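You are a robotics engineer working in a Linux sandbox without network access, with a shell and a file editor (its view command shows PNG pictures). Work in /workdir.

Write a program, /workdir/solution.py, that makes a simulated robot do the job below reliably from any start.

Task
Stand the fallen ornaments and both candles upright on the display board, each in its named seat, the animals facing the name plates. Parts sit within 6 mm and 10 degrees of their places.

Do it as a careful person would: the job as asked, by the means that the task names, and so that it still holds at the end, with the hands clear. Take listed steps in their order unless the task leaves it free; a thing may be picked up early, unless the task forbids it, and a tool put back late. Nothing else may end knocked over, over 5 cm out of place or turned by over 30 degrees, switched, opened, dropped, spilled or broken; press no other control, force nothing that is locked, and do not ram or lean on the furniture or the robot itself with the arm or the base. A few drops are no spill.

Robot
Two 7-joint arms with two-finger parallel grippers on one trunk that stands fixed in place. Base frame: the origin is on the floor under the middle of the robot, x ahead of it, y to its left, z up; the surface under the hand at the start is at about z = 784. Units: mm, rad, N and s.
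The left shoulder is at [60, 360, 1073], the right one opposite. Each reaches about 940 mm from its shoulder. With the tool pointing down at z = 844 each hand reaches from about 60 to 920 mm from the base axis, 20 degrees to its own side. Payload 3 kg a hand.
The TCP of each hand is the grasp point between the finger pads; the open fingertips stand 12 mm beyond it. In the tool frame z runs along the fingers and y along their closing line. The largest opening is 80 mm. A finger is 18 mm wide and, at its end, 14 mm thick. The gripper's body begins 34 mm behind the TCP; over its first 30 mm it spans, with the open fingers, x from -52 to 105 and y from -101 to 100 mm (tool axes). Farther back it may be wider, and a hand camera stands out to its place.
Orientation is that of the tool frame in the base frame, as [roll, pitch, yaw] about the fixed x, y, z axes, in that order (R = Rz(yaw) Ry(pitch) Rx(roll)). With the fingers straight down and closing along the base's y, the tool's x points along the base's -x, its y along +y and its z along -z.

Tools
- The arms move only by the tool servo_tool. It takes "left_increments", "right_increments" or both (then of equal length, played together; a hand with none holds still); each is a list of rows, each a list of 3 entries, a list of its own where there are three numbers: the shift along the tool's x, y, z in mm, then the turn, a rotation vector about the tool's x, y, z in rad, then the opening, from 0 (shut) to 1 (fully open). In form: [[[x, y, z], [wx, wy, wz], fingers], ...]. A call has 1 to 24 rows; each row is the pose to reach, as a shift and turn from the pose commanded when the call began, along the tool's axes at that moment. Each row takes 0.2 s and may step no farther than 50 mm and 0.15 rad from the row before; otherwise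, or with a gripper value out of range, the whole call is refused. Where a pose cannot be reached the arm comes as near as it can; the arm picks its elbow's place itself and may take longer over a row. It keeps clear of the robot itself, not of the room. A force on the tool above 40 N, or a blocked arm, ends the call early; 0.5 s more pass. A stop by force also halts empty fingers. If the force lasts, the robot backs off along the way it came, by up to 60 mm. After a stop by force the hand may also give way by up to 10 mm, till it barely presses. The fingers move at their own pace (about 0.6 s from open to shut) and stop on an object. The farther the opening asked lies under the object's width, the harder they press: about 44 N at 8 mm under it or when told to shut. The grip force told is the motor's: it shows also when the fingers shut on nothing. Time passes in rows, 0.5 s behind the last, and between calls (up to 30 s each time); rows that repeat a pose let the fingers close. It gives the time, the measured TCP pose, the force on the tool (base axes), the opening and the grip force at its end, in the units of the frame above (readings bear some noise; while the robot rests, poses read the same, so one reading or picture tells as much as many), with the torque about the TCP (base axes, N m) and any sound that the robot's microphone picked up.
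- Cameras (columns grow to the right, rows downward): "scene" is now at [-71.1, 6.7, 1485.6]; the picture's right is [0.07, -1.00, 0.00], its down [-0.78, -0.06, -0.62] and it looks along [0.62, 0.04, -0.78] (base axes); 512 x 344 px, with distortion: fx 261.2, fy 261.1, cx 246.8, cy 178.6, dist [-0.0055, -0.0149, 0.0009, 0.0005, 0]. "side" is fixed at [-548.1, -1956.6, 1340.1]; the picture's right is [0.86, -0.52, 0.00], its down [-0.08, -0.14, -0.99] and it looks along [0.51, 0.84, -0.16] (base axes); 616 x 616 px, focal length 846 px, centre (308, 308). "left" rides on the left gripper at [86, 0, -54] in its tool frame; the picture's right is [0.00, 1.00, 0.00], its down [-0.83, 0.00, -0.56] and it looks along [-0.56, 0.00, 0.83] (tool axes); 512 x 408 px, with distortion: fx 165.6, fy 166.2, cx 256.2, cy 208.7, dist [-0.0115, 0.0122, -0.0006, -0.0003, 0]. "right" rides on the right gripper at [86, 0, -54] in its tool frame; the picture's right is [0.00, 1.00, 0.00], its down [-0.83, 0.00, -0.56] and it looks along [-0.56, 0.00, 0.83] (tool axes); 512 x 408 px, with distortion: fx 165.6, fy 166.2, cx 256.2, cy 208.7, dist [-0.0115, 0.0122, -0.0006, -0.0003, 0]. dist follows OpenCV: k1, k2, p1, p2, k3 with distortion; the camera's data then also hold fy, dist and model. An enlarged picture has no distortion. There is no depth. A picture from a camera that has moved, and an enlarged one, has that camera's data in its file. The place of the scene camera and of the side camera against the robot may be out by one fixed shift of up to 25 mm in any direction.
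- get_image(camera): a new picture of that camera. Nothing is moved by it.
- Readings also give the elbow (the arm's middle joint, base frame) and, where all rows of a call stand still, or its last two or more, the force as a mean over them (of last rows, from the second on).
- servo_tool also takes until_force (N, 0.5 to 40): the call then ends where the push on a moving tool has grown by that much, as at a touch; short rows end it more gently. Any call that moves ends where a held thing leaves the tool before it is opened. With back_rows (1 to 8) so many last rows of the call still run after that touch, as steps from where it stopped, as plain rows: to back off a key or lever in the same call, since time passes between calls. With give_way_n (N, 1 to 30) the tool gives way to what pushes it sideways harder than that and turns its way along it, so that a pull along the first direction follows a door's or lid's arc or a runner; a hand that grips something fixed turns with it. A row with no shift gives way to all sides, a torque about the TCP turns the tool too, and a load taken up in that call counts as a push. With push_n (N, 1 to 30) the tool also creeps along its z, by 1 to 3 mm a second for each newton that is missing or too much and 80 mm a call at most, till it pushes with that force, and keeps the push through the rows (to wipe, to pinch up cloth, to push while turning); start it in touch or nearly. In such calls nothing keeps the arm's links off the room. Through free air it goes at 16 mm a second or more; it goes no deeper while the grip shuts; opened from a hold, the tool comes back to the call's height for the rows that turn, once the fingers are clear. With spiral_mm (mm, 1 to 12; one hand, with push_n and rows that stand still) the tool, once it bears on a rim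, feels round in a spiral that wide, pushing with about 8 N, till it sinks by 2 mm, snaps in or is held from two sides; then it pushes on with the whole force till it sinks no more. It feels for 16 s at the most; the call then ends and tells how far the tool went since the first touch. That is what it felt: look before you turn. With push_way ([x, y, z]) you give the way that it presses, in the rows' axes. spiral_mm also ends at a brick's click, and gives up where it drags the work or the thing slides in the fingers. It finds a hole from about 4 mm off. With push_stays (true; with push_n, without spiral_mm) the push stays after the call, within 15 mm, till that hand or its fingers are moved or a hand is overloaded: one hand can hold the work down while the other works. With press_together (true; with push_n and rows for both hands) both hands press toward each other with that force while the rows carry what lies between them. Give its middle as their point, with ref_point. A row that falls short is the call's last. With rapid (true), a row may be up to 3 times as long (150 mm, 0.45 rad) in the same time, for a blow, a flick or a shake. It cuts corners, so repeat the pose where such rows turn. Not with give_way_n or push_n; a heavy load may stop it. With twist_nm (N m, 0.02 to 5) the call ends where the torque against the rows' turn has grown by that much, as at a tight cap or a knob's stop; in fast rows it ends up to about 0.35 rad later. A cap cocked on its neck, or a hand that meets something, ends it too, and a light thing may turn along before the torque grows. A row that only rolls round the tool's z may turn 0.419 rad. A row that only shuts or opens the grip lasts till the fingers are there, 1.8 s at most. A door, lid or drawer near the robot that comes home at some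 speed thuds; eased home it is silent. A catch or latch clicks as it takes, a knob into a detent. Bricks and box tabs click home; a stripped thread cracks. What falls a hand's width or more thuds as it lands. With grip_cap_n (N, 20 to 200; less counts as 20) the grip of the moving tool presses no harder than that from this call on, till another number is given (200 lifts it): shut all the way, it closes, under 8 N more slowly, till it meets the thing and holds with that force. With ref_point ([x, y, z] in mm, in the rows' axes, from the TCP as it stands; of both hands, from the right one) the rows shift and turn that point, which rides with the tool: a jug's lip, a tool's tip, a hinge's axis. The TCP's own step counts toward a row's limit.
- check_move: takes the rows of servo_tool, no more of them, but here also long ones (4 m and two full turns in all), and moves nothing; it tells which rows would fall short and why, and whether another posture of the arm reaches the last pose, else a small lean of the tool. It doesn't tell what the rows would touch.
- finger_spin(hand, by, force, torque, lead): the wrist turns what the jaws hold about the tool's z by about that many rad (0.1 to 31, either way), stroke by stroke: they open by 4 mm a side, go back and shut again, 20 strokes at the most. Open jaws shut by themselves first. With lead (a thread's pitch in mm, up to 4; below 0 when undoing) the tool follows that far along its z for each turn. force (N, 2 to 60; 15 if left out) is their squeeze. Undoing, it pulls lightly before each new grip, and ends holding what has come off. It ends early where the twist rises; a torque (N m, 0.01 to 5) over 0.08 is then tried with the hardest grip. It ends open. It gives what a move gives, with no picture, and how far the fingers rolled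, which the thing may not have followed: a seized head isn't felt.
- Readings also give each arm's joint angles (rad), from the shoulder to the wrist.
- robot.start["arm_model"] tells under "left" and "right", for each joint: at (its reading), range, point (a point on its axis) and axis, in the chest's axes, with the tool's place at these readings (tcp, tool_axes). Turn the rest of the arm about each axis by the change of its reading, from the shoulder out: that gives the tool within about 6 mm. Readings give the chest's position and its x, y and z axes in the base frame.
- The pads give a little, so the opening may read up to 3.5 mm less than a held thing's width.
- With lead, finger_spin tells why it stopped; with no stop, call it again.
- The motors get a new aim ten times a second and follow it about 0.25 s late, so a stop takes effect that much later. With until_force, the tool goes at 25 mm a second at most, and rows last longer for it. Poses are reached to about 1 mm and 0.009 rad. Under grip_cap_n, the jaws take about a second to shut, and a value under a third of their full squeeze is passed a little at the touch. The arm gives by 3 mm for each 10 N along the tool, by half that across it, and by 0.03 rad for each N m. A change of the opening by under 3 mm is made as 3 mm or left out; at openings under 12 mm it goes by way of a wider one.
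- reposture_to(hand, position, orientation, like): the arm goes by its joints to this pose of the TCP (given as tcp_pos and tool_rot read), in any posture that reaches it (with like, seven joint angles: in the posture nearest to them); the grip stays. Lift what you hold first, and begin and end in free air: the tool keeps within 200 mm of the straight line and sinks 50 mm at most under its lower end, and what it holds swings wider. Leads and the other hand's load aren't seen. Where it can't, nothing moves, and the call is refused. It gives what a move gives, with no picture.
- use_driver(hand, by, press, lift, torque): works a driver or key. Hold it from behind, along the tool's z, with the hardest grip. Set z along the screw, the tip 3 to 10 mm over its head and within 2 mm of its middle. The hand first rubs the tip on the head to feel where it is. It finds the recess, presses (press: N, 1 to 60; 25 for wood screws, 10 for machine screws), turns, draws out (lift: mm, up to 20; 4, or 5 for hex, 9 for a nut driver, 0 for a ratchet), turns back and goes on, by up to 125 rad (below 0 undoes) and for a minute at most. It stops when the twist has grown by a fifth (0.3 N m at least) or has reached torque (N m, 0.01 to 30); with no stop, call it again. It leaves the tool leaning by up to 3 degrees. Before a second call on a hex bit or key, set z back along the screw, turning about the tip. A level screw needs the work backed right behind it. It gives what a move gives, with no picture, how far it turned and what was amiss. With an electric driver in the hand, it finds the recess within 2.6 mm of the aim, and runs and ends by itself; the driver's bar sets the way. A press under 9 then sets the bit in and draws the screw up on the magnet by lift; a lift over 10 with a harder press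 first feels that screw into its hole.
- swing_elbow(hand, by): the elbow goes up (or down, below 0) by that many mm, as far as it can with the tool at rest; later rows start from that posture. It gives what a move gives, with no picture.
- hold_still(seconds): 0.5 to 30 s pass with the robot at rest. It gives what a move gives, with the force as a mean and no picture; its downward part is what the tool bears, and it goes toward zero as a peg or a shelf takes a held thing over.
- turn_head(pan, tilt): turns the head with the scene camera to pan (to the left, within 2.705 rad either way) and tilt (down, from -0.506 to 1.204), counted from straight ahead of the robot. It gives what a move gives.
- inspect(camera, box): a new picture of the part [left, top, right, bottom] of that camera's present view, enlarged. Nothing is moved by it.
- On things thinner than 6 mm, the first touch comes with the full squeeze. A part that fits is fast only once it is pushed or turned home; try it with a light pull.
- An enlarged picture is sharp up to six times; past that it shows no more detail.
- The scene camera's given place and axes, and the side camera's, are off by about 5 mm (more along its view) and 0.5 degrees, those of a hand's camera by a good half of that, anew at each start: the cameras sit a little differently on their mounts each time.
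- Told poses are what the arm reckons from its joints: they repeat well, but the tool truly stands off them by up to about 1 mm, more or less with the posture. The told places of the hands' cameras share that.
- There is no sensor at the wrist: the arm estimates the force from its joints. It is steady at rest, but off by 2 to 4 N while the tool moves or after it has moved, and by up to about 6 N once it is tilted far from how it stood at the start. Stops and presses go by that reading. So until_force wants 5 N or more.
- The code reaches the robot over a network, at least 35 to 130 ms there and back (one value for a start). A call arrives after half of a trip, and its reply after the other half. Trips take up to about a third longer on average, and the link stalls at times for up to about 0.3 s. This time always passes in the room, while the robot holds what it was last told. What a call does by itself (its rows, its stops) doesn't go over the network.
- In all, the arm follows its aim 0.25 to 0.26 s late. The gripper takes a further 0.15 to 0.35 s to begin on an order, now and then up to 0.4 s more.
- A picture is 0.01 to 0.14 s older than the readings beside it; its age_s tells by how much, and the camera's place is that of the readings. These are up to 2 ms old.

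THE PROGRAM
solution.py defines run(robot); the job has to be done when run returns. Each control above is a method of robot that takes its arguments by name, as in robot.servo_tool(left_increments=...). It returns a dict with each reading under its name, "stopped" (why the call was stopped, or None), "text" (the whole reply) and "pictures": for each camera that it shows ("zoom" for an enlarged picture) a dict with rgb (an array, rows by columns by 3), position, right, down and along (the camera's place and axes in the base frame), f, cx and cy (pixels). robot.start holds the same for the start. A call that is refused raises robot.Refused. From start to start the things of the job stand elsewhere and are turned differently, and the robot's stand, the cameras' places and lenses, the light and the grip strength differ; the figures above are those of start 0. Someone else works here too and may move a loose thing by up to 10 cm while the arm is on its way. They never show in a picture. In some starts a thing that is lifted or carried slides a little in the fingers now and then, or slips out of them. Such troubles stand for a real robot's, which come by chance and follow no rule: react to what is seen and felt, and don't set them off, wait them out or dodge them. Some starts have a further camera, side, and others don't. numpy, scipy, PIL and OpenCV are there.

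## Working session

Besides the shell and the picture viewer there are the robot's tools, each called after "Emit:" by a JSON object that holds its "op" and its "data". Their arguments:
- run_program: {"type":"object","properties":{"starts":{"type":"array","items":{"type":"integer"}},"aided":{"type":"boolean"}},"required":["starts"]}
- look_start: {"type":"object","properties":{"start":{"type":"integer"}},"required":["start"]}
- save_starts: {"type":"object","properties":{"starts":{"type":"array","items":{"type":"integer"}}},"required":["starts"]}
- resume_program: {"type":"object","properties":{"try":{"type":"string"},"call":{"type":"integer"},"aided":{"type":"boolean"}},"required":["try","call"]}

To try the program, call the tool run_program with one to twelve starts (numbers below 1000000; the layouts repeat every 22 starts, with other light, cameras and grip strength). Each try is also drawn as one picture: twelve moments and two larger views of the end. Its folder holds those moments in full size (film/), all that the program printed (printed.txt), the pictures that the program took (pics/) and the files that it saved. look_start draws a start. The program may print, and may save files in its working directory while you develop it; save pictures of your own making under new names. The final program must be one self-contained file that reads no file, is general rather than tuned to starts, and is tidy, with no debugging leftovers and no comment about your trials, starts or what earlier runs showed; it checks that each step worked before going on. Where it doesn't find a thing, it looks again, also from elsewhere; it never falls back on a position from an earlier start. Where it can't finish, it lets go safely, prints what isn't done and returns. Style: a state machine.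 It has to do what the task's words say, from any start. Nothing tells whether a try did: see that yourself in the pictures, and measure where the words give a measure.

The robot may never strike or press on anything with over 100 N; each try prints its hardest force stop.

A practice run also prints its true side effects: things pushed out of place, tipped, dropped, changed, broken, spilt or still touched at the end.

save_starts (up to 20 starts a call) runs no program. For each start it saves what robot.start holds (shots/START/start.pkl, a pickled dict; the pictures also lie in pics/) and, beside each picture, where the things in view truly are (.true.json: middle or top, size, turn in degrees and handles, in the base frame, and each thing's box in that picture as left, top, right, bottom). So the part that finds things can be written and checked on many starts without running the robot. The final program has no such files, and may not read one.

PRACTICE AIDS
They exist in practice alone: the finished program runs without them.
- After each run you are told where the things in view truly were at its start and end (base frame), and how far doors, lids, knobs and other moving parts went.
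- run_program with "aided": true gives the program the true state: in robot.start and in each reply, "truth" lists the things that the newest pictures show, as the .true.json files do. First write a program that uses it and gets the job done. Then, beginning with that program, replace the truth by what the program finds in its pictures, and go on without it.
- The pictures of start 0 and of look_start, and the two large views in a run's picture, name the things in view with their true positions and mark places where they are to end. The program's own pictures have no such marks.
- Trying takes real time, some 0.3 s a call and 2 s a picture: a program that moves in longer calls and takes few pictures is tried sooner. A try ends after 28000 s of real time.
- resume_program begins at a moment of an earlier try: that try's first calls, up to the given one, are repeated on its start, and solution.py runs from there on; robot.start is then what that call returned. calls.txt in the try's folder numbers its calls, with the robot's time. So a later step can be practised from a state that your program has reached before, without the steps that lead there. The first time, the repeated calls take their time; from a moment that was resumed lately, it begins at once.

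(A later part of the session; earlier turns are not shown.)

```bash
cd /workdir; cat > /tmp/e8.py <<'EOF'
DEBUG=[]
import os
sh=SHAPES['pot']
for run in sys.argv[1:]:
  for r in sorted(glob.glob(f'/workdir/runs/{run}_start*')):
    name=os.path.basename(r)
    if not os.path.exists(r+'/rec.pkl'): continue
    d=load_rec(name); tags=d['tags']; over=None
    for i,(cam,tag) in enumerate(tags):
        if cam=='scene' and tag.startswith('survey') and not tags[i-1][1].startswith('survey'): over=i
        if cam=='scene' and tag.startswith('choose') and i+2<len(tags):
            f0=known(d,i,'pot')
            if f0 is None: continue
            v=d['view'](i)
            u=v.pixels(apply(f0,sh.centre)[None])[0]
            if np.abs(u/v.size-0.5).max()>0.06: continue
            k=i+1
            while k<len(tags)-1 and tags[k][0]!='scene' and tags[k][1].startswith('choose'): k+=1
            f=known(d,k,'pot')
            if f is None: continue
            g=turned_by_foliage(sh,f,d['view'](over))
            print(name,over,i,k,'tilt',round(math.degrees(math.acos(min(1,f[2,2])))),DEBUG[-1],'' if g is f else 'CHANGED')
EOF
tools/run.sh /tmp/e8.py 031 032 030
```

```text
031_start0 120 125 127 tilt 84 [0.47, 0.07, 0.05, 0.12] 
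031_start0 145 148 150 tilt 84 [0.46, 0.06, 0.03, 0.1] 
031_start0 175 176 178 tilt 84 [0.46, 0.07, 0.03, 0.1] 
031_start0 190 191 193 tilt 85 [0.58, 0.3, 0.19, 0.31] 
031_start1 128 133 135 tilt 84 [0.47, 0.07, 0.07, 0.12] 
031_start1 166 167 169 tilt 84 [0.46, 0.05, 0.03, 0.1] 
031_start13 123 126 128 tilt 84 [0.46, 0.07, 0.05, 0.11] 
031_start13 129 132 134 tilt 84 [0.46, 0.07, 0.03, 0.11] 
031_start13 135 138 140 tilt 84 [0.46, 0.08, 0.03, 0.11] 
031_start13 167 168 170 tilt 84 [0.46, 0.08, 0.03, 0.1] 
031_start13 182 183 185 tilt 84 [0.61, 0.33, 0.21, 0.33] 
031_start13 210 212 214 tilt 2 [0.46, 0.27, 0.21, 0.25] 
031_start16 15 27 29 tilt 84 [0.47, 0.06, 0.06, 0.11] 
031_start16 144 145 147 tilt 84 [0.44, 0.06, 0.03, 0.1] 
031_start2 125 130 132 tilt 84 [0.45, 0.06, 0.07, 0.12] 
031_start2 190 191 193 tilt 84 [0.43, 0.04, 0.04, 0.1] 
031_start20 143 148 150 tilt 84 [0.49, 0.09, 0.06, 0.12] 
031_start20 166 169 171 tilt 84 [0.49, 0.09, 0.03, 0.11] 
031_start20 197 198 200 tilt 84 [0.5, 0.09, 0.04, 0.11] 
031_start20 210 211 213 tilt 85 [0.58, 0.29, 0.2, 0.31] 
031_start21 15 26 28 tilt 84 [0.47, 0.06, 0.06, 0.11] 
031_start21 182 183 185 tilt 85 [0.45, 0.05, 0.04, 0.1] 
031_start21 186 192 194 tilt 84 [0.46, 0.09, 0.11, 0.15] 
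031_start21 207 210 212 tilt 91 [0.41, 0.04, 0.11, 0.13] 
031_start21 225 228 230 tilt 89 [0.41, 0.07, 0.11, 0.13] 
031_start21 240 243 245 tilt 92 [0.41, 0.06, 0.08, 0.12] 
031_start21 258 261 263 tilt 86 [0.39, 0.11, 0.14, 0.13] 
031_start21 276 279 281 tilt 88 [0.38, 0.07, 0.14, 0.13] 
031_start21 294 297 299 tilt 85 [0.36, 0.1, 0.15, 0.13] 
031_start21 312 317 319 tilt 87 [0.46, 0.06, 0.1, 0.13] 
031_start21 332 335 337 tilt 98 [0.44, -0.03, -0.01, 0.07] 
031_start21 347 350 352 tilt 105 [0.3, -0.12, 0.02, 0.07] 
031_start21 365 368 370 tilt 102 [0.35, -0.09, 0.05, 0.08] 
031_start21 383 386 388 tilt 102 [0.36, -0.08, 0.05, 0.09] 
031_start21 398 399 401 tilt 127 [0.03, -0.29, -0.25, -0.15] 
031_start21 402 404 408 tilt 80 [0.36, 0.07, 0.06, 0.09] 
031_start21 408 411 413 tilt 81 [0.43, 0.11, 0.09, 0.15] 
031_start21 414 417 419 tilt 79 [0.44, 0.13, 0.13, 0.16] 
031_start21 421 424 426 tilt 78 [0.44, 0.13, 0.16, 0.18] 
031_start3 15 26 28 tilt 84 [0.45, 0.04, 0.04, 0.1] 
031_start3 142 145 147 tilt 84 [0.42, 0.04, 0.02, 0.09] 
031_start3 148 151 153 tilt 84 [0.42, 0.04, 0.02, 0.09] 
031_start3 175 176 178 tilt 84 [0.43, 0.05, 0.01, 0.09] 
031_start4 137 142 144 tilt 87 [0.44, 0.03, 0.05, 0.1] 
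031_start4 175 176 178 tilt 86 [0.43, 0.03, 0.02, 0.09] 
031_start5 127 132 134 tilt 84 [0.45, 0.06, 0.07, 0.12] 
031_start5 181 182 184 tilt 84 [0.44, 0.04, 0.03, 0.1] 
031_start6 128 133 135 tilt 84 [0.46, 0.06, 0.07, 0.12] 
031_start6 168 169 171 tilt 84 [0.45, 0.05, 0.03, 0.11] 
031_start8 121 126 128 tilt 84 [0.46, 0.06, 0.07, 0.12] 
031_start8 178 179 181 tilt 84 [0.44, 0.04, 0.03, 0.1] 
032_start22 15 27 29 tilt 84 [0.45, 0.07, 0.05, 0.11] 
032_start22 163 164 166 tilt 84 [0.45, 0.06, 0.02, 0.1] 
032_start22 167 169 171 tilt 89 [0.42, 0.04, 0.01, 0.09] 
032_start22 186 191 198 tilt 92 [0.41, -0.02, -0.15, -0.05] 
032_start22 220 224 228 tilt 93 [0.06, -0.2, -0.19, -0.05] 
032_start23 150 155 157 tilt 84 [0.48, 0.06, 0.08, 0.12] 
032_start23 188 189 191 tilt 84 [0.46, 0.05, 0.04, 0.11] 
032_start23 192 196 198 tilt 65 [0.32, 0.38, 0.2, 0.11] CHANGED
032_start23 214 216 218 tilt 84 [0.39, 0.18, 0.13, 0.12] 
032_start24 125 130 132 tilt 84 [0.47, 0.07, 0.09, 0.13] 
032_start24 182 183 185 tilt 85 [0.46, 0.05, 0.06, 0.11] 
032_start24 232 236 239 tilt 60 [0.15, 0.03, -0.0, 0.01] 
032_start25 15 27 29 tilt 84 [0.46, 0.05, 0.05, 0.11] 
032_start25 209 210 212 tilt 85 [0.44, 0.04, 0.03, 0.1] 
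032_start26 151 156 158 tilt 84 [0.51, 0.07, 0.08, 0.12] 
032_start26 201 202 204 tilt 84 [0.49, 0.07, 0.06, 0.12] 
032_start26 236 237 241 tilt 68 [0.06, -0.09, 0.0, 0.0] 
032_start27 128 133 135 tilt 84 [0.46, 0.05, 0.06, 0.11] 
032_start27 187 188 190 tilt 84 [0.44, 0.04, 0.02, 0.09] 
032_start27 298 302 303 tilt 91 [0.26, -0.07, 0.05, 0.23] 
032_start27 303 311 312 tilt 91 [0.3, -0.02, 0.11, 0.27] 
032_start27 312 317 322 tilt 72 [0.2, 0.02, 0.05, 0.12] 
032_start27 322 342 344 tilt 47 [0.44, 0.21, 0.11, 0.18] 
032_start27 393 394 396 tilt 55 [0.52, 0.28, 0.18, 0.23] 
032_start28 141 146 148 tilt 84 [0.46, 0.05, 0.06, 0.11] 
032_start28 179 180 182 tilt 84 [0.44, 0.03, 0.03, 0.09] 
032_start28 183 185 187 tilt 84 [0.52, 0.17, 0.19, 0.18] 
032_start29 15 27 29 tilt 84 [0.48, 0.06, 0.06, 0.11] 
032_start29 178 179 181 tilt 84 [0.46, 0.06, 0.04, 0.1] 
032_start30 15 27 29 tilt 84 [0.47, 0.06, 0.06, 0.11] 
032_start30 168 169 171 tilt 84 [0.44, 0.05, 0.04, 0.11] 
032_start31 15 25 27 tilt 85 [0.46, 0.05, 0.05, 0.1] 
032_start31 160 161 163 tilt 84 [0.44, 0.04, 0.02, 0.1] 
032_start32 148 153 155 tilt 84 [0.46, 0.06, 0.08, 0.13] 
032_start32 197 198 200 tilt 84 [0.46, 0.04, 0.04, 0.1] 
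032_start33 15 26 28 tilt 84 [0.46, 0.06, 0.06, 0.11] 
032_start33 138 139 141 tilt 84 [0.44, 0.04, 0.02, 0.09] 
032_start33 162 163 165 tilt 106 [0.33, -0.05, 0.11, 0.14] 
030_start10 127 132 134 tilt 84 [0.47, 0.05, 0.07, 0.12] 
030_start10 165 166 168 tilt 84 [0.44, 0.05, 0.05, 0.11] 
030_start11 15 26 28 tilt 84 [0.48, 0.06, 0.07, 0.12] 
030_start11 146 147 149 tilt 84 [0.47, 0.07, 0.05, 0.11] 
030_start12 15 27 29 tilt 84 [0.5, 0.09, 0.07, 0.13] 
030_start12 140 143 145 tilt 84 [0.5, 0.09, 0.04, 0.12] 
030_start12 146 149 151 tilt 84 [0.51, 0.1, 0.03, 0.11] 
030_start12 176 177 179 tilt 84 [0.5, 0.09, 0.03, 0.11] 
030_start12 187 188 190 tilt 84 [0.66, 0.38, 0.26, 0.27] 
030_start14 123 128 130 tilt 85 [0.47, 0.06, 0.08, 0.12] 
030_start14 163 164 166 tilt 83 [0.45, 0.07, 0.05, 0.12] 
030_start15 176 179 181 tilt 85 [0.46, 0.05, 0.07, 0.11] 
030_start15 197 198 200 tilt 84 [0.45, 0.05, 0.04, 0.11] 
030_start16 171 176 178 tilt 84 [0.46, 0.07, 0.08, 0.12] 
030_start16 201 204 206 tilt 84 [0.44, 0.05, 0.03, 0.1] 
030_start17 139 144 146 tilt 85 [0.47, 0.06, 0.08, 0.12] 
030_start17 196 197 199 tilt 85 [0.46, 0.04, 0.04, 0.1] 
030_start18 15 27 29 tilt 84 [0.46, 0.05, 0.05, 0.11] 
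030_start18 139 144 146 tilt 85 [0.45, 0.05, 0.03, 0.1] 
030_start18 167 168 170 tilt 83 [0.45, 0.07, 0.04, 0.11] 
030_start19 122 127 129 tilt 84 [0.51, 0.08, 0.1, 0.14] 
030_start19 162 163 165 tilt 84 [0.49, 0.06, 0.05, 0.11] 
030_start20 125 130 132 tilt 84 [0.49, 0.09, 0.06, 0.12] 
030_start20 148 151 153 tilt 84 [0.5, 0.1, 0.04, 0.12] 
030_start20 154 157 159 tilt 84 [0.51, 0.1, 0.03, 0.11] 
030_start20 187 188 190 tilt 84 [0.51, 0.1, 0.03, 0.11] 
030_start20 200 201 203 tilt 84 [0.66, 0.37, 0.26, 0.26] 
030_start7 15 26 28 tilt 85 [0.47, 0.05, 0.06, 0.11] 
030_start7 157 158 160 tilt 83 [0.45, 0.07, 0.06, 0.12] 
030_start9 15 27 29 tilt 84 [0.47, 0.06, 0.07, 0.12] 
030_start9 175 178 180 tilt 85 [0.45, 0.04, 0.04, 0.1] 
030_start9 200 201 203 tilt 84 [0.45, 0.04, 0.04, 0.1] 
```

```bash
cd /workdir; cat /tmp/e6.py; for r in 22 24 26 27; do echo == $r; grep -n "DROP\|^survey\|locate pot\|TROUBLE" runs/032_start$r/log.txt | awk '/DROP/{f=1} f' | tail -n +1 | cut -c1-170 | grep -n "" | tail -n 400 | awk -F: '{ $1=""; print }' | grep -A14 "DROP.*pot" | head -24; done
```

```text
def one(run,i=None):
    d=load_rec(run)
    if i is None: i=[k for k,(cam,tag) in enumerate(d['tags']) if tag.startswith('survey')][0]
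    c=cell_at(d,i); t=c.things[-1]; t.pose=None
    ref=next(known(d,k,'pot') for k in range(i+1,len(d['views'])) if d['tags'][k][1].startswith('choose'))
    out=[]
    v=d['view'](i); v.camera.cell=c; pl=sightings(c,t,v)[0]
    for k in (i,next(k-1 for k in range(i+1,len(d['views'])) if known(d,k,'pot') is not None)):
        w=d['view'](k); w.camera.cell=c; t0=time.process_time(); s,f=identify(c,t,w,pl)
        out.append(f"{k} {s:.2f} d{np.array(difference(f,ref,t.shape.centre)).round()} {time.process_time()-t0:.1f}s")
    print(run,out); sys.stdout.flush()
for n in (0,1,2,3,4,5,6,8,13,16,20,21): one(f'031_start{n}')
one('031_start21',186)
== 22
 292    DROP pot pass_on [385.  20. 950.  -0.  20. -90.]
 306    TROUBLE no clear way for the left hand
 315    TROUBLE stopped in row 9 (right hand)  the held thing left the tool; the commanded pose is now the measured one
 325    TROUBLE the pot met something on its way down
 334    TROUBLE the pot met something on its way down
 343    TROUBLE the pot met something on its way down
 351    TROUBLE the pot met something on its way down
 359    TROUBLE the pot met something on its way down
 367    TROUBLE the pot met something on its way down
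 372    TROUBLE there was no way on for the pot
 374 survey pot call 710 view 186 t 1216 real 1745
 377    TROUBLE the pot is not where it was
 379 survey pot call 725 view 198 t 1225 real 1789
 410 survey tiger call 793 view 220 t 1347 real 1922
 414    TROUBLE the pot is not where it was
== 24
 304    DROP pot mid place [ 524. -224.  853.   -1.    0.  -88.]
 307    TROUBLE the pot met something on its way down
 315    TROUBLE the pot met something on its way down
 323    TROUBLE the pot met something on its way down
 331    TROUBLE the pot met something on its way down
 338    TROUBLE the right hand did not arrive
 346    TROUBLE the pot slipped out of the right hand
 348 survey pot call 697 view 192 t 1112 real 1619
 380 survey tiger call 758 view 213 t 1214 real 1747
 383    TROUBLE the pot is not where it was
 385 survey pot call 770 view 218 t 1234 real 1762
 392    TROUBLE the pot is not where it was
 394 survey pot call 791 view 226 t 1264 real 1794
 397    locate pot [229, 228] [0.51 0.33] moved [20.72  6.34] err[-588.   495.2  716.5] tilt 71/84 yaw -71/130.0
 398    TROUBLE the pot is not where it was
== 26
 338    DROP pot pass_on [385.  22. 905.  -0.  20. -90.]
 353    TROUBLE the right hand met something on its way to the pot
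 365    TROUBLE the right hand met something on its way to the pot
 374    TROUBLE the right hand met 57 mm in place of the pot's 71 mm
 390    TROUBLE stopped (right hand)  the held thing left the tool; the commanded pose is now the measured one
 398    TROUBLE the pot slipped out of the right hand
 400 survey pot call 850 view 217 t 1422 real 1874
 430 survey tiger call 913 view 236 t 1524 real 1988
 433    TROUBLE the pot is not where it was
 435 survey pot call 924 view 241 t 1542 real 2006
 439    TROUBLE the right hand fell short
 441 survey pot call 938 view 244 t 1562 real 2019
 450    TROUBLE the right hand fell short
 452 survey pot call 957 view 247 t 1581 real 2036
 456    TROUBLE the right hand fell short
== 27
 321    DROP pot mid place [ 533. -246.  860.    7.   -0.  -89.]
 322    TROUBLE the pot slipped out of the right hand
 324 survey pot call 676 view 193 t 1118 real 1587
 328    TROUBLE the lion is not where it was
 330 survey lion call 691 view 204 t 1139 real 1639
 334    TROUBLE the lion is not where it was
 336 survey lion call 702 view 212 t 1159 real 1668
 339    TROUBLE the lion is not where it was
 341 survey lion call 710 view 218 t 1172 real 1688
 348    TROUBLE stopped (right hand)  the force on the tool passed its limit at 40 N (the readings are from after the stop); the commanded pose is now the measured one
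 350 survey lion call 731 view 230 t 1207 real 1728
 354    TROUBLE the lion is not where it was
 356 survey lion call 745 view 238 t 1222 real 1751
 360    TROUBLE the lion is not where it was
 362 survey lion call 764 view 248 t 1249 real 1784
```

```bash
cd /workdir; PYTHONPATH=tools python3 - <<'EOF'
from sub import *
between('src/54_finder.py','def turned_by_foliage(','def picture_plane(sight','''def best_foliage(shape, frame, view):
    """The quarter turn of a square pot at which its foliage best explains the plant in the picture: (match, pose).

    The match is 1 where it covers the leaves and blossoms well, is filled by them and keeps out of the table.
    """
    def match(turned):
        own = (sketch(shape, inverse(sight) @ turned, distance / 8, 45) == len(shape.parts) + 1) & seen
        sunk = TABLE_HEIGHT - (move_balls(turned, shape.foliage) @ (0, 0, 1, -1)).min()
        return 3 * plant[own].sum() ** 2 / ((plant.sum() + 1) * (own.sum() + 1)) - max(0, sunk - 45) / 160

    centre = apply(frame, Z * shape.sign_centre[2])
    sight, distance = looking(view.eye, centre), np.linalg.norm(centre - view.eye)
    plane = picture_plane(sight, distance, 8, 45)
    seen = view.sees(plane)
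    plant = view.sample(view.tint("leaf") + view.tint("blossom"), plane) * seen
    turns = [frame @ pose(turn(Z, yaw)) for yaw in (0, 90, 180, 270)]
    matches = np.array([match(turned) for turned in turns])
    best = (matches + (0.18, 0, 0, 0)).argmax()
    return float(np.clip(matches[best], 0, 1)), turns[best]


''')
sub('src/66_search.py','''                frame = fit_resting(shape, guess, [view], screens, reaches)
                if all(np.linalg.norm(apply(frame, shape.centre) - other.centre) > 28 for other in cell.placed(thing)):
                    found.append((agreement(shape, frame, view, screens) - doubt, frame))
''','''                frame = fit_resting(shape, guess, [view], screens, reaches)
                match, frame = best_foliage(shape, frame, view) if shape.leafy else (1, frame)
                if all(np.linalg.norm(apply(frame, shape.centre) - other.centre) > 28 for other in cell.placed(thing)):
                    found.append((agreement(shape, frame, view, screens) - doubt - 0.3 * (1 - match), frame))
''')
sub('src/66_search.py','''    views = [zoom_on(cell.cameras["scene"], shape, thing.pose)]
    hands =''','''    wide = shape.leafy and cell.cameras["scene"].look([(*apply(thing.pose, Z * shape.sign_centre[2]), 300)])
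    views = [zoom_on(cell.cameras["scene"], shape, thing.pose)]
    hands =''')
sub('src/66_search.py','''        locate(cell, thing, views)
        if not reach or''','''        locate(cell, thing, views)
        if wide:
            thing.pose = best_foliage(shape, thing.pose, wide)[1]
        if not reach or''')
sub('src/40_hand.py','''        joints, costs = self.arm.postures(hanging((310, math.copysign(420, self.arm.shoulder[1]), 1080))[None])
        self.home = joints[0, costs[0].argmin()]
''','''        joints, costs = self.arm.postures(np.array([hanging((x, math.copysign(y, self.arm.shoulder[1]), z)) for x, y, z in HOMES]))
        self.homes = joints[np.arange(len(HOMES)), costs.argmin(1)]
        self.home = self.homes[0]
''')
sub('src/40_hand.py','''    def park(self):
''','''    def park(self):
        """Takes the hand to the first of its homes that the things on the table leave room for."""
        self.home = self.homes[np.minimum(self.gap(self.homes, self.cell.obstacles(), self.width), 5).argmax()]
''')
sub('src/40_hand.py','''TRAVEL_MARGIN = 22.0
''','''HOMES = ((310, 420, 1080), (240, 600, 1130))
TRAVEL_MARGIN = 22.0
''')
EOF
sed -n '/^def between/,$p' tools/sub.py | head; grep -n "def best_foliage" -A26 src/54_finder.py | tail -8
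cat > /tmp/e10.py <<'EOF'
def one(run,i,k=None):
    d=load_rec(run)
    c=cell_at(d,i); t=c.things[-1]; t.pose=None
    ref=next((known(d,j,'pot') for j in range(i+1,len(d['views'])) if d['tags'][j][1].startswith('choose') and known(d,j,'pot') is not None),None)
    out=[]
    v=d['view'](i); v.camera.cell=c; pls=sightings(c,t,v)
    if not pls: print(run,i,'no sighting'); return
    k=k or next(j-1 for j in range(i+1,len(d['views'])) if known(d,j,'pot') is not None)
    for j in (i,k):
        w=d['view'](j); w.camera.cell=c; t0=time.process_time(); s,f=identify(c,t,w,pls[0])
        out.append(f"{j} {s:.2f} m{best_foliage(t.shape,f,w)[0]:.2f} d{np.array(difference(f,ref,t.shape.centre)).round()} {six(f).round()} {time.process_time()-t0:.1f}s")
    print(run,out); sys.stdout.flush()
for n in (0,1,3,13,16,20,21,22,23,24,25,26,27):
    run=f'03{1+(n>21)}_start{n}'; d=load_rec(run); one(run,[k for k,(cam,tag) in enumerate(d['tags']) if tag.startswith('survey')][0])
one('031_start21',186)
one('032_start27',193);one('032_start23',192)
c=cell_at(load_rec('031_start0'),30)
for h in c.hands.values(): print(h.homes,h.gap(h.homes,c.obstacles(),80))
EOF
tools/run.sh /tmp/e10.py
```

```text
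def between(f,a,b,new):
    f='/workdir/'+f; s=open(f).read(); i=s.index(a); j=s.index(b,i) if b else len(s); open(f,'w').write(s[:i]+new+s[j:])
142-
143-
144-def picture_plane(sight, distance, cell_size, half):
145-    """A square grid of points across a sight line."""
146-    steps = np.arange(-half, half + 1) * cell_size
147-    plane = np.dstack([*np.meshgrid(steps, steps), np.full((len(steps),) * 2, distance)])
148-    return apply(sight, plane.reshape(-1, 3)).reshape(plane.shape)
149-
031_start0 ['15 0.88 m1.00 d[2. 3.] [ 617. -248.  813.   -0.   84.  -14.] 1.5s', '16 0.80 m1.00 d[0. 0.] [ 619. -244.  813.   -1.   83.  -18.] 1.6s']
031_start1 ['15 0.88 m1.00 d[3. 4.] [ 618. -149.  811.    0.   81.  -14.] 1.3s', '16 0.75 m1.00 d[0. 0.] [ 620. -144.  813.    3.   84.  -14.] 1.7s']
031_start3 ['15 0.89 m1.00 d[3. 1.] [ 618. -147.  812.   -1.   81.  -15.] 1.5s', '16 0.85 m1.00 d[0. 0.] [ 621. -147.  812.    1.   83.  -13.] 1.8s']
031_start13 ['15 0.88 m1.00 d[2. 1.] [ 618. -297.  812.   -1.   82.  -15.] 1.6s', '16 0.82 m1.00 d[0. 0.] [ 620. -297.  813.   -1.   83.  -15.] 1.7s']
031_start16 ['15 0.89 m1.00 d[1. 2.] [ 618. -147.  812.    2.   82.  -12.] 1.6s', '16 0.83 m1.00 d[0. 0.] [ 619. -146.  814.    2.   84.  -12.] 1.8s']
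031_start20 ['15 0.89 m1.00 d[2. 1.] [ 617. -297.  812.   -2.   82.  -16.] 1.5s', '16 0.82 m1.00 d[0. 0.] [ 619. -297.  813.   -3.   83.  -17.] 1.6s']
031_start21 ['15 0.87 m1.00 d[1. 4.] [ 618. -149.  811.    9.   81.   -3.] 1.6s', '16 0.75 m1.00 d[0. 0.] [ 619. -148.  813.   -1.   84.  -14.] 1.8s']
032_start22 ['15 0.92 m1.00 d[1. 2.] [ 618. -248.  813.   -2.   83.  -16.] 1.5s', '16 0.88 m1.00 d[0. 0.] [ 618. -246.  814.   -5.   84.  -20.] 1.6s']
032_start23 ['15 0.89 m1.00 d[2. 1.] [ 617. -148.  813.    4.   83.  -10.] 1.3s', '16 0.91 m1.00 d[0. 0.] [ 619. -147.  813.    5.   83.   -9.] 1.3s']
032_start24 ['15 0.89 m1.00 d[2. 2.] [ 617. -148.  813.   15.   84.    3.] 1.3s', '16 0.91 m1.00 d[0. 0.] [ 619. -147.  812.    6.   83.   -7.] 1.2s']
032_start25 ['15 0.87 m1.00 d[4. 2.] [ 616. -149.  812.    6.   83.   -6.] 1.4s', '16 0.84 m1.00 d[0. 0.] [ 620. -149.  811.    7.   81.   -6.] 1.1s']
032_start26 ['15 0.89 m1.00 d[2. 1.] [ 619. -149.  811.    7.   82.   -5.] 1.1s', '16 0.83 m1.00 d[0. 0.] [ 621. -148.  811.    4.   81.   -9.] 1.1s']
032_start27 ['15 0.84 m1.00 d[3. 1.] [ 617. -148.  813.   12.   82.   -0.] 1.6s', '16 0.82 m1.00 d[0. 0.] [ 620. -148.  811.    7.   81.   -6.] 1.6s']
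031_start21 ['186 0.91 m1.00 d[1. 1.] [571. -91. 814. -16.  84. -35.] 2.1s', '188 0.77 m1.00 d[0. 0.] [570. -91. 813. -12.  83. -32.] 2.2s']
032_start27 ['193 0.57 m0.99 d[242. 132.] [ 523. -238.  814.   -8.  -40.  -85.] 4.8s', '197 0.66 m1.00 d[219. 156.] [ 583. -217.  828.  -54.   84.   51.] 5.2s']
032_start23 ['192 0.15 m0.15 d[435.  38.] [ 489. -312.  808.   17.   75. -104.] 5.1s', '195 0.25 m0.01 d[458. 172.] [ 264. -404.  822.   69.   30.   79.] 4.6s']
[[-0.21 -1.01 -0.02  2.85 -0.02  1.3  -0.22]
 [-0.82 -0.85 -0.08  2.64 -0.06  1.34 -0.86]] [ 43.13 106.47]
[[-0.21 -1.01 -0.02  2.85 -0.02  1.3  -0.22]
 [-0.82 -0.84 -0.08  2.64 -0.06  1.34 -0.86]] [ 46.88 105.65]
```

```bash
cd /workdir; cat > /tmp/e11.py <<'EOF'
for run,a,b in (('032_start27',193,199),('032_start23',192,198)):
    d=load_rec(run)
    for i in range(a,b+1):
        r=d['views'][i]; t=[x for x in r['truth'] or () if 'flower pot' in x['name']]
        v=d['view'](i); c=cell_at(d,a); th=c.things[-1]; th.pose=None; v.camera.cell=c
        out=''
        if r['cam']=='scene':
            for pl in sightings(c,th,v)[:2]:
                s,f=identify(c,th,v,pl); out+=f" | {pl.round()} {s:.2f} {None if f is None else six(f).round()}"
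        print(run,i,r['cam'],round(v.focal),[(np.round(x['centre']),x['tilt'],x['yaw']) for x in t],out)
EOF
tools/run.sh /tmp/e11.py; tools/run.sh dev/viewf.py 032_start27:197:199 032_start27:193:199 032_start23:192:198
```

```text
032_start27 193 scene 377 [(array([ 490., -104.,  921.]), 33, 178.0)]  | [543. -97. 881.] 0.57 [ 523. -238.  814.   -8.  -40.  -85.] | [ 367. -363.  881.] 0.14 [ 303. -194.  818.   91.   85.    3.]
032_start27 194 scene 1375 [(array([ 490., -104.,  921.]), 33, 178.0)]  | [ 582. -114.  881.] 0.58 [ 468.   37.  821.  -75.   -1. -170.]
032_start27 195 scene 1391 [(array([ 490., -104.,  921.]), 33, 178.0)]  | [ 628. -129.  881.] 0.41 [483.  50. 825.  39.  80. -40.]
032_start27 196 scene 617 [(array([ 490., -104.,  921.]), 33, 178.0)]  | [ 543. -100.  881.] 0.57 [ 523. -238.  813.   -7.  -40.  -86.]
032_start27 197 scene 514 [(array([ 490., -104.,  921.]), 33, 178.0)]  | [536. -86. 881.] 0.66 [ 583. -217.  828.  -54.   84.   51.] | [ 369. -365.  881.] 0.13 [ 305. -195.  818.   53.   89.  -37.]
032_start27 198 scene 1376 [(array([ 490., -104.,  921.]), 33, 178.0)]  | [ 595. -128.  881.] 0.57 [ 471.   56.  832.  -94.   81. -139.]
032_start27 199 scene 1375 [(array([ 490., -104.,  921.]), 33, 178.0)]  | [ 612. -114.  881.] 0.45 [ 546. -258.  817.   -2.  -47.  -93.]
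032_start23 192 scene 402 [(array([166.,  14., 842.]), 64, -145.0)]  | [ 334. -366.  881.] 0.15 [ 489. -312.  808.   17.   75. -104.]
032_start23 193 scene 526 [(array([166.,  14., 842.]), 64, -145.0)]  | [136. -19. 881.] 0.38 [ 139. -179.  811.   29.   80.  132.] | [ 331. -363.  881.] 0.17 [ 203. -203.  815.   12.  -63.   75.]
032_start23 194 right 308 [(array([166.,  14., 842.]), 64, -145.0)] 
032_start23 195 right 228 [(array([166.,  14., 842.]), 64, -145.0)] 
032_start23 196 scene 1319 [(array([166.,  14., 842.]), 64, -145.0)]  | [169.  18. 881.] 0.39 [266.  22. 806.  53. -13. -66.]
032_start23 197 left 406 [(array([167.,  14., 842.]), 64, -145.0)] 
032_start23 198 left 282 [(array([167.,  14., 842.]), 64, -145.0)] 
```

```bash
cd /workdir; grep -n DEBUG src/*.py; tools/build.sh dev/record.py dev/trace.py; rm -rf /tmp/src_bak_033; cp -r src /tmp/src_bak_033; tools/run.sh dev/play.py 1 2>&1 | tail -12 | cut -c1-200
```

```text
2627 /workdir/solution.py
   -- rhino ('seat', 'stand', 'pass')
   -- candle ('seat', 'stand', 'pass')
   candle l seat c1.3 at[ 0. 2. 28.] dir[ 0. 0.2 -1. ] lean10/9 w50 on0.5 2.9s
   -- rhino ('seat', 'stand', 'pass')
   candle l pass c11.8 at[ 0. 4. 35.] dir[0. 0.8 0.6] lean130/42 w50 -> at[ 0. 0. 34.] dir[ 0. 0. -1.] gap12 pc0.3 c1.9 on0.2 3.7s
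   -- rhino ('seat', 'stand', 'pass')
   -- tiger ('seat', 'stand', 'pass')
   pot r shift c1.6 at[-9. 0. 70.] dir[0.9 0. 0.5] lean120/36 w72 [-15. -30. 0.] on1.2 3.4s
   rhino r pass c10.2 at[16. 12. 30.] dir[-0.2 0.9 0.3] lean110/9 w56 -> at[-14. 0. 22.] dir[ 0.3 0. -0.9] gap9 pc1.1 c3.6 on1.8 5.3s
   tiger l pass c11.7 at[-0. -8. 37.] dir[-0.5 -0.9 0. ] lean90/36 w28 -> at[-16. -0. 24.] dir[ 0.3 0. -0.9] gap6 pc1.9 c2.1 on0.6 4.9s
   pot l pass c12.9 at[-7. 0. 46.] dir[1. 0. 0.2] lean100/16 w66 -> at[ 7. -0. 62.] dir[-1. 0. -0.2] gap17 pc2.7 c4.6 on2.7 2.4s
undone []
```

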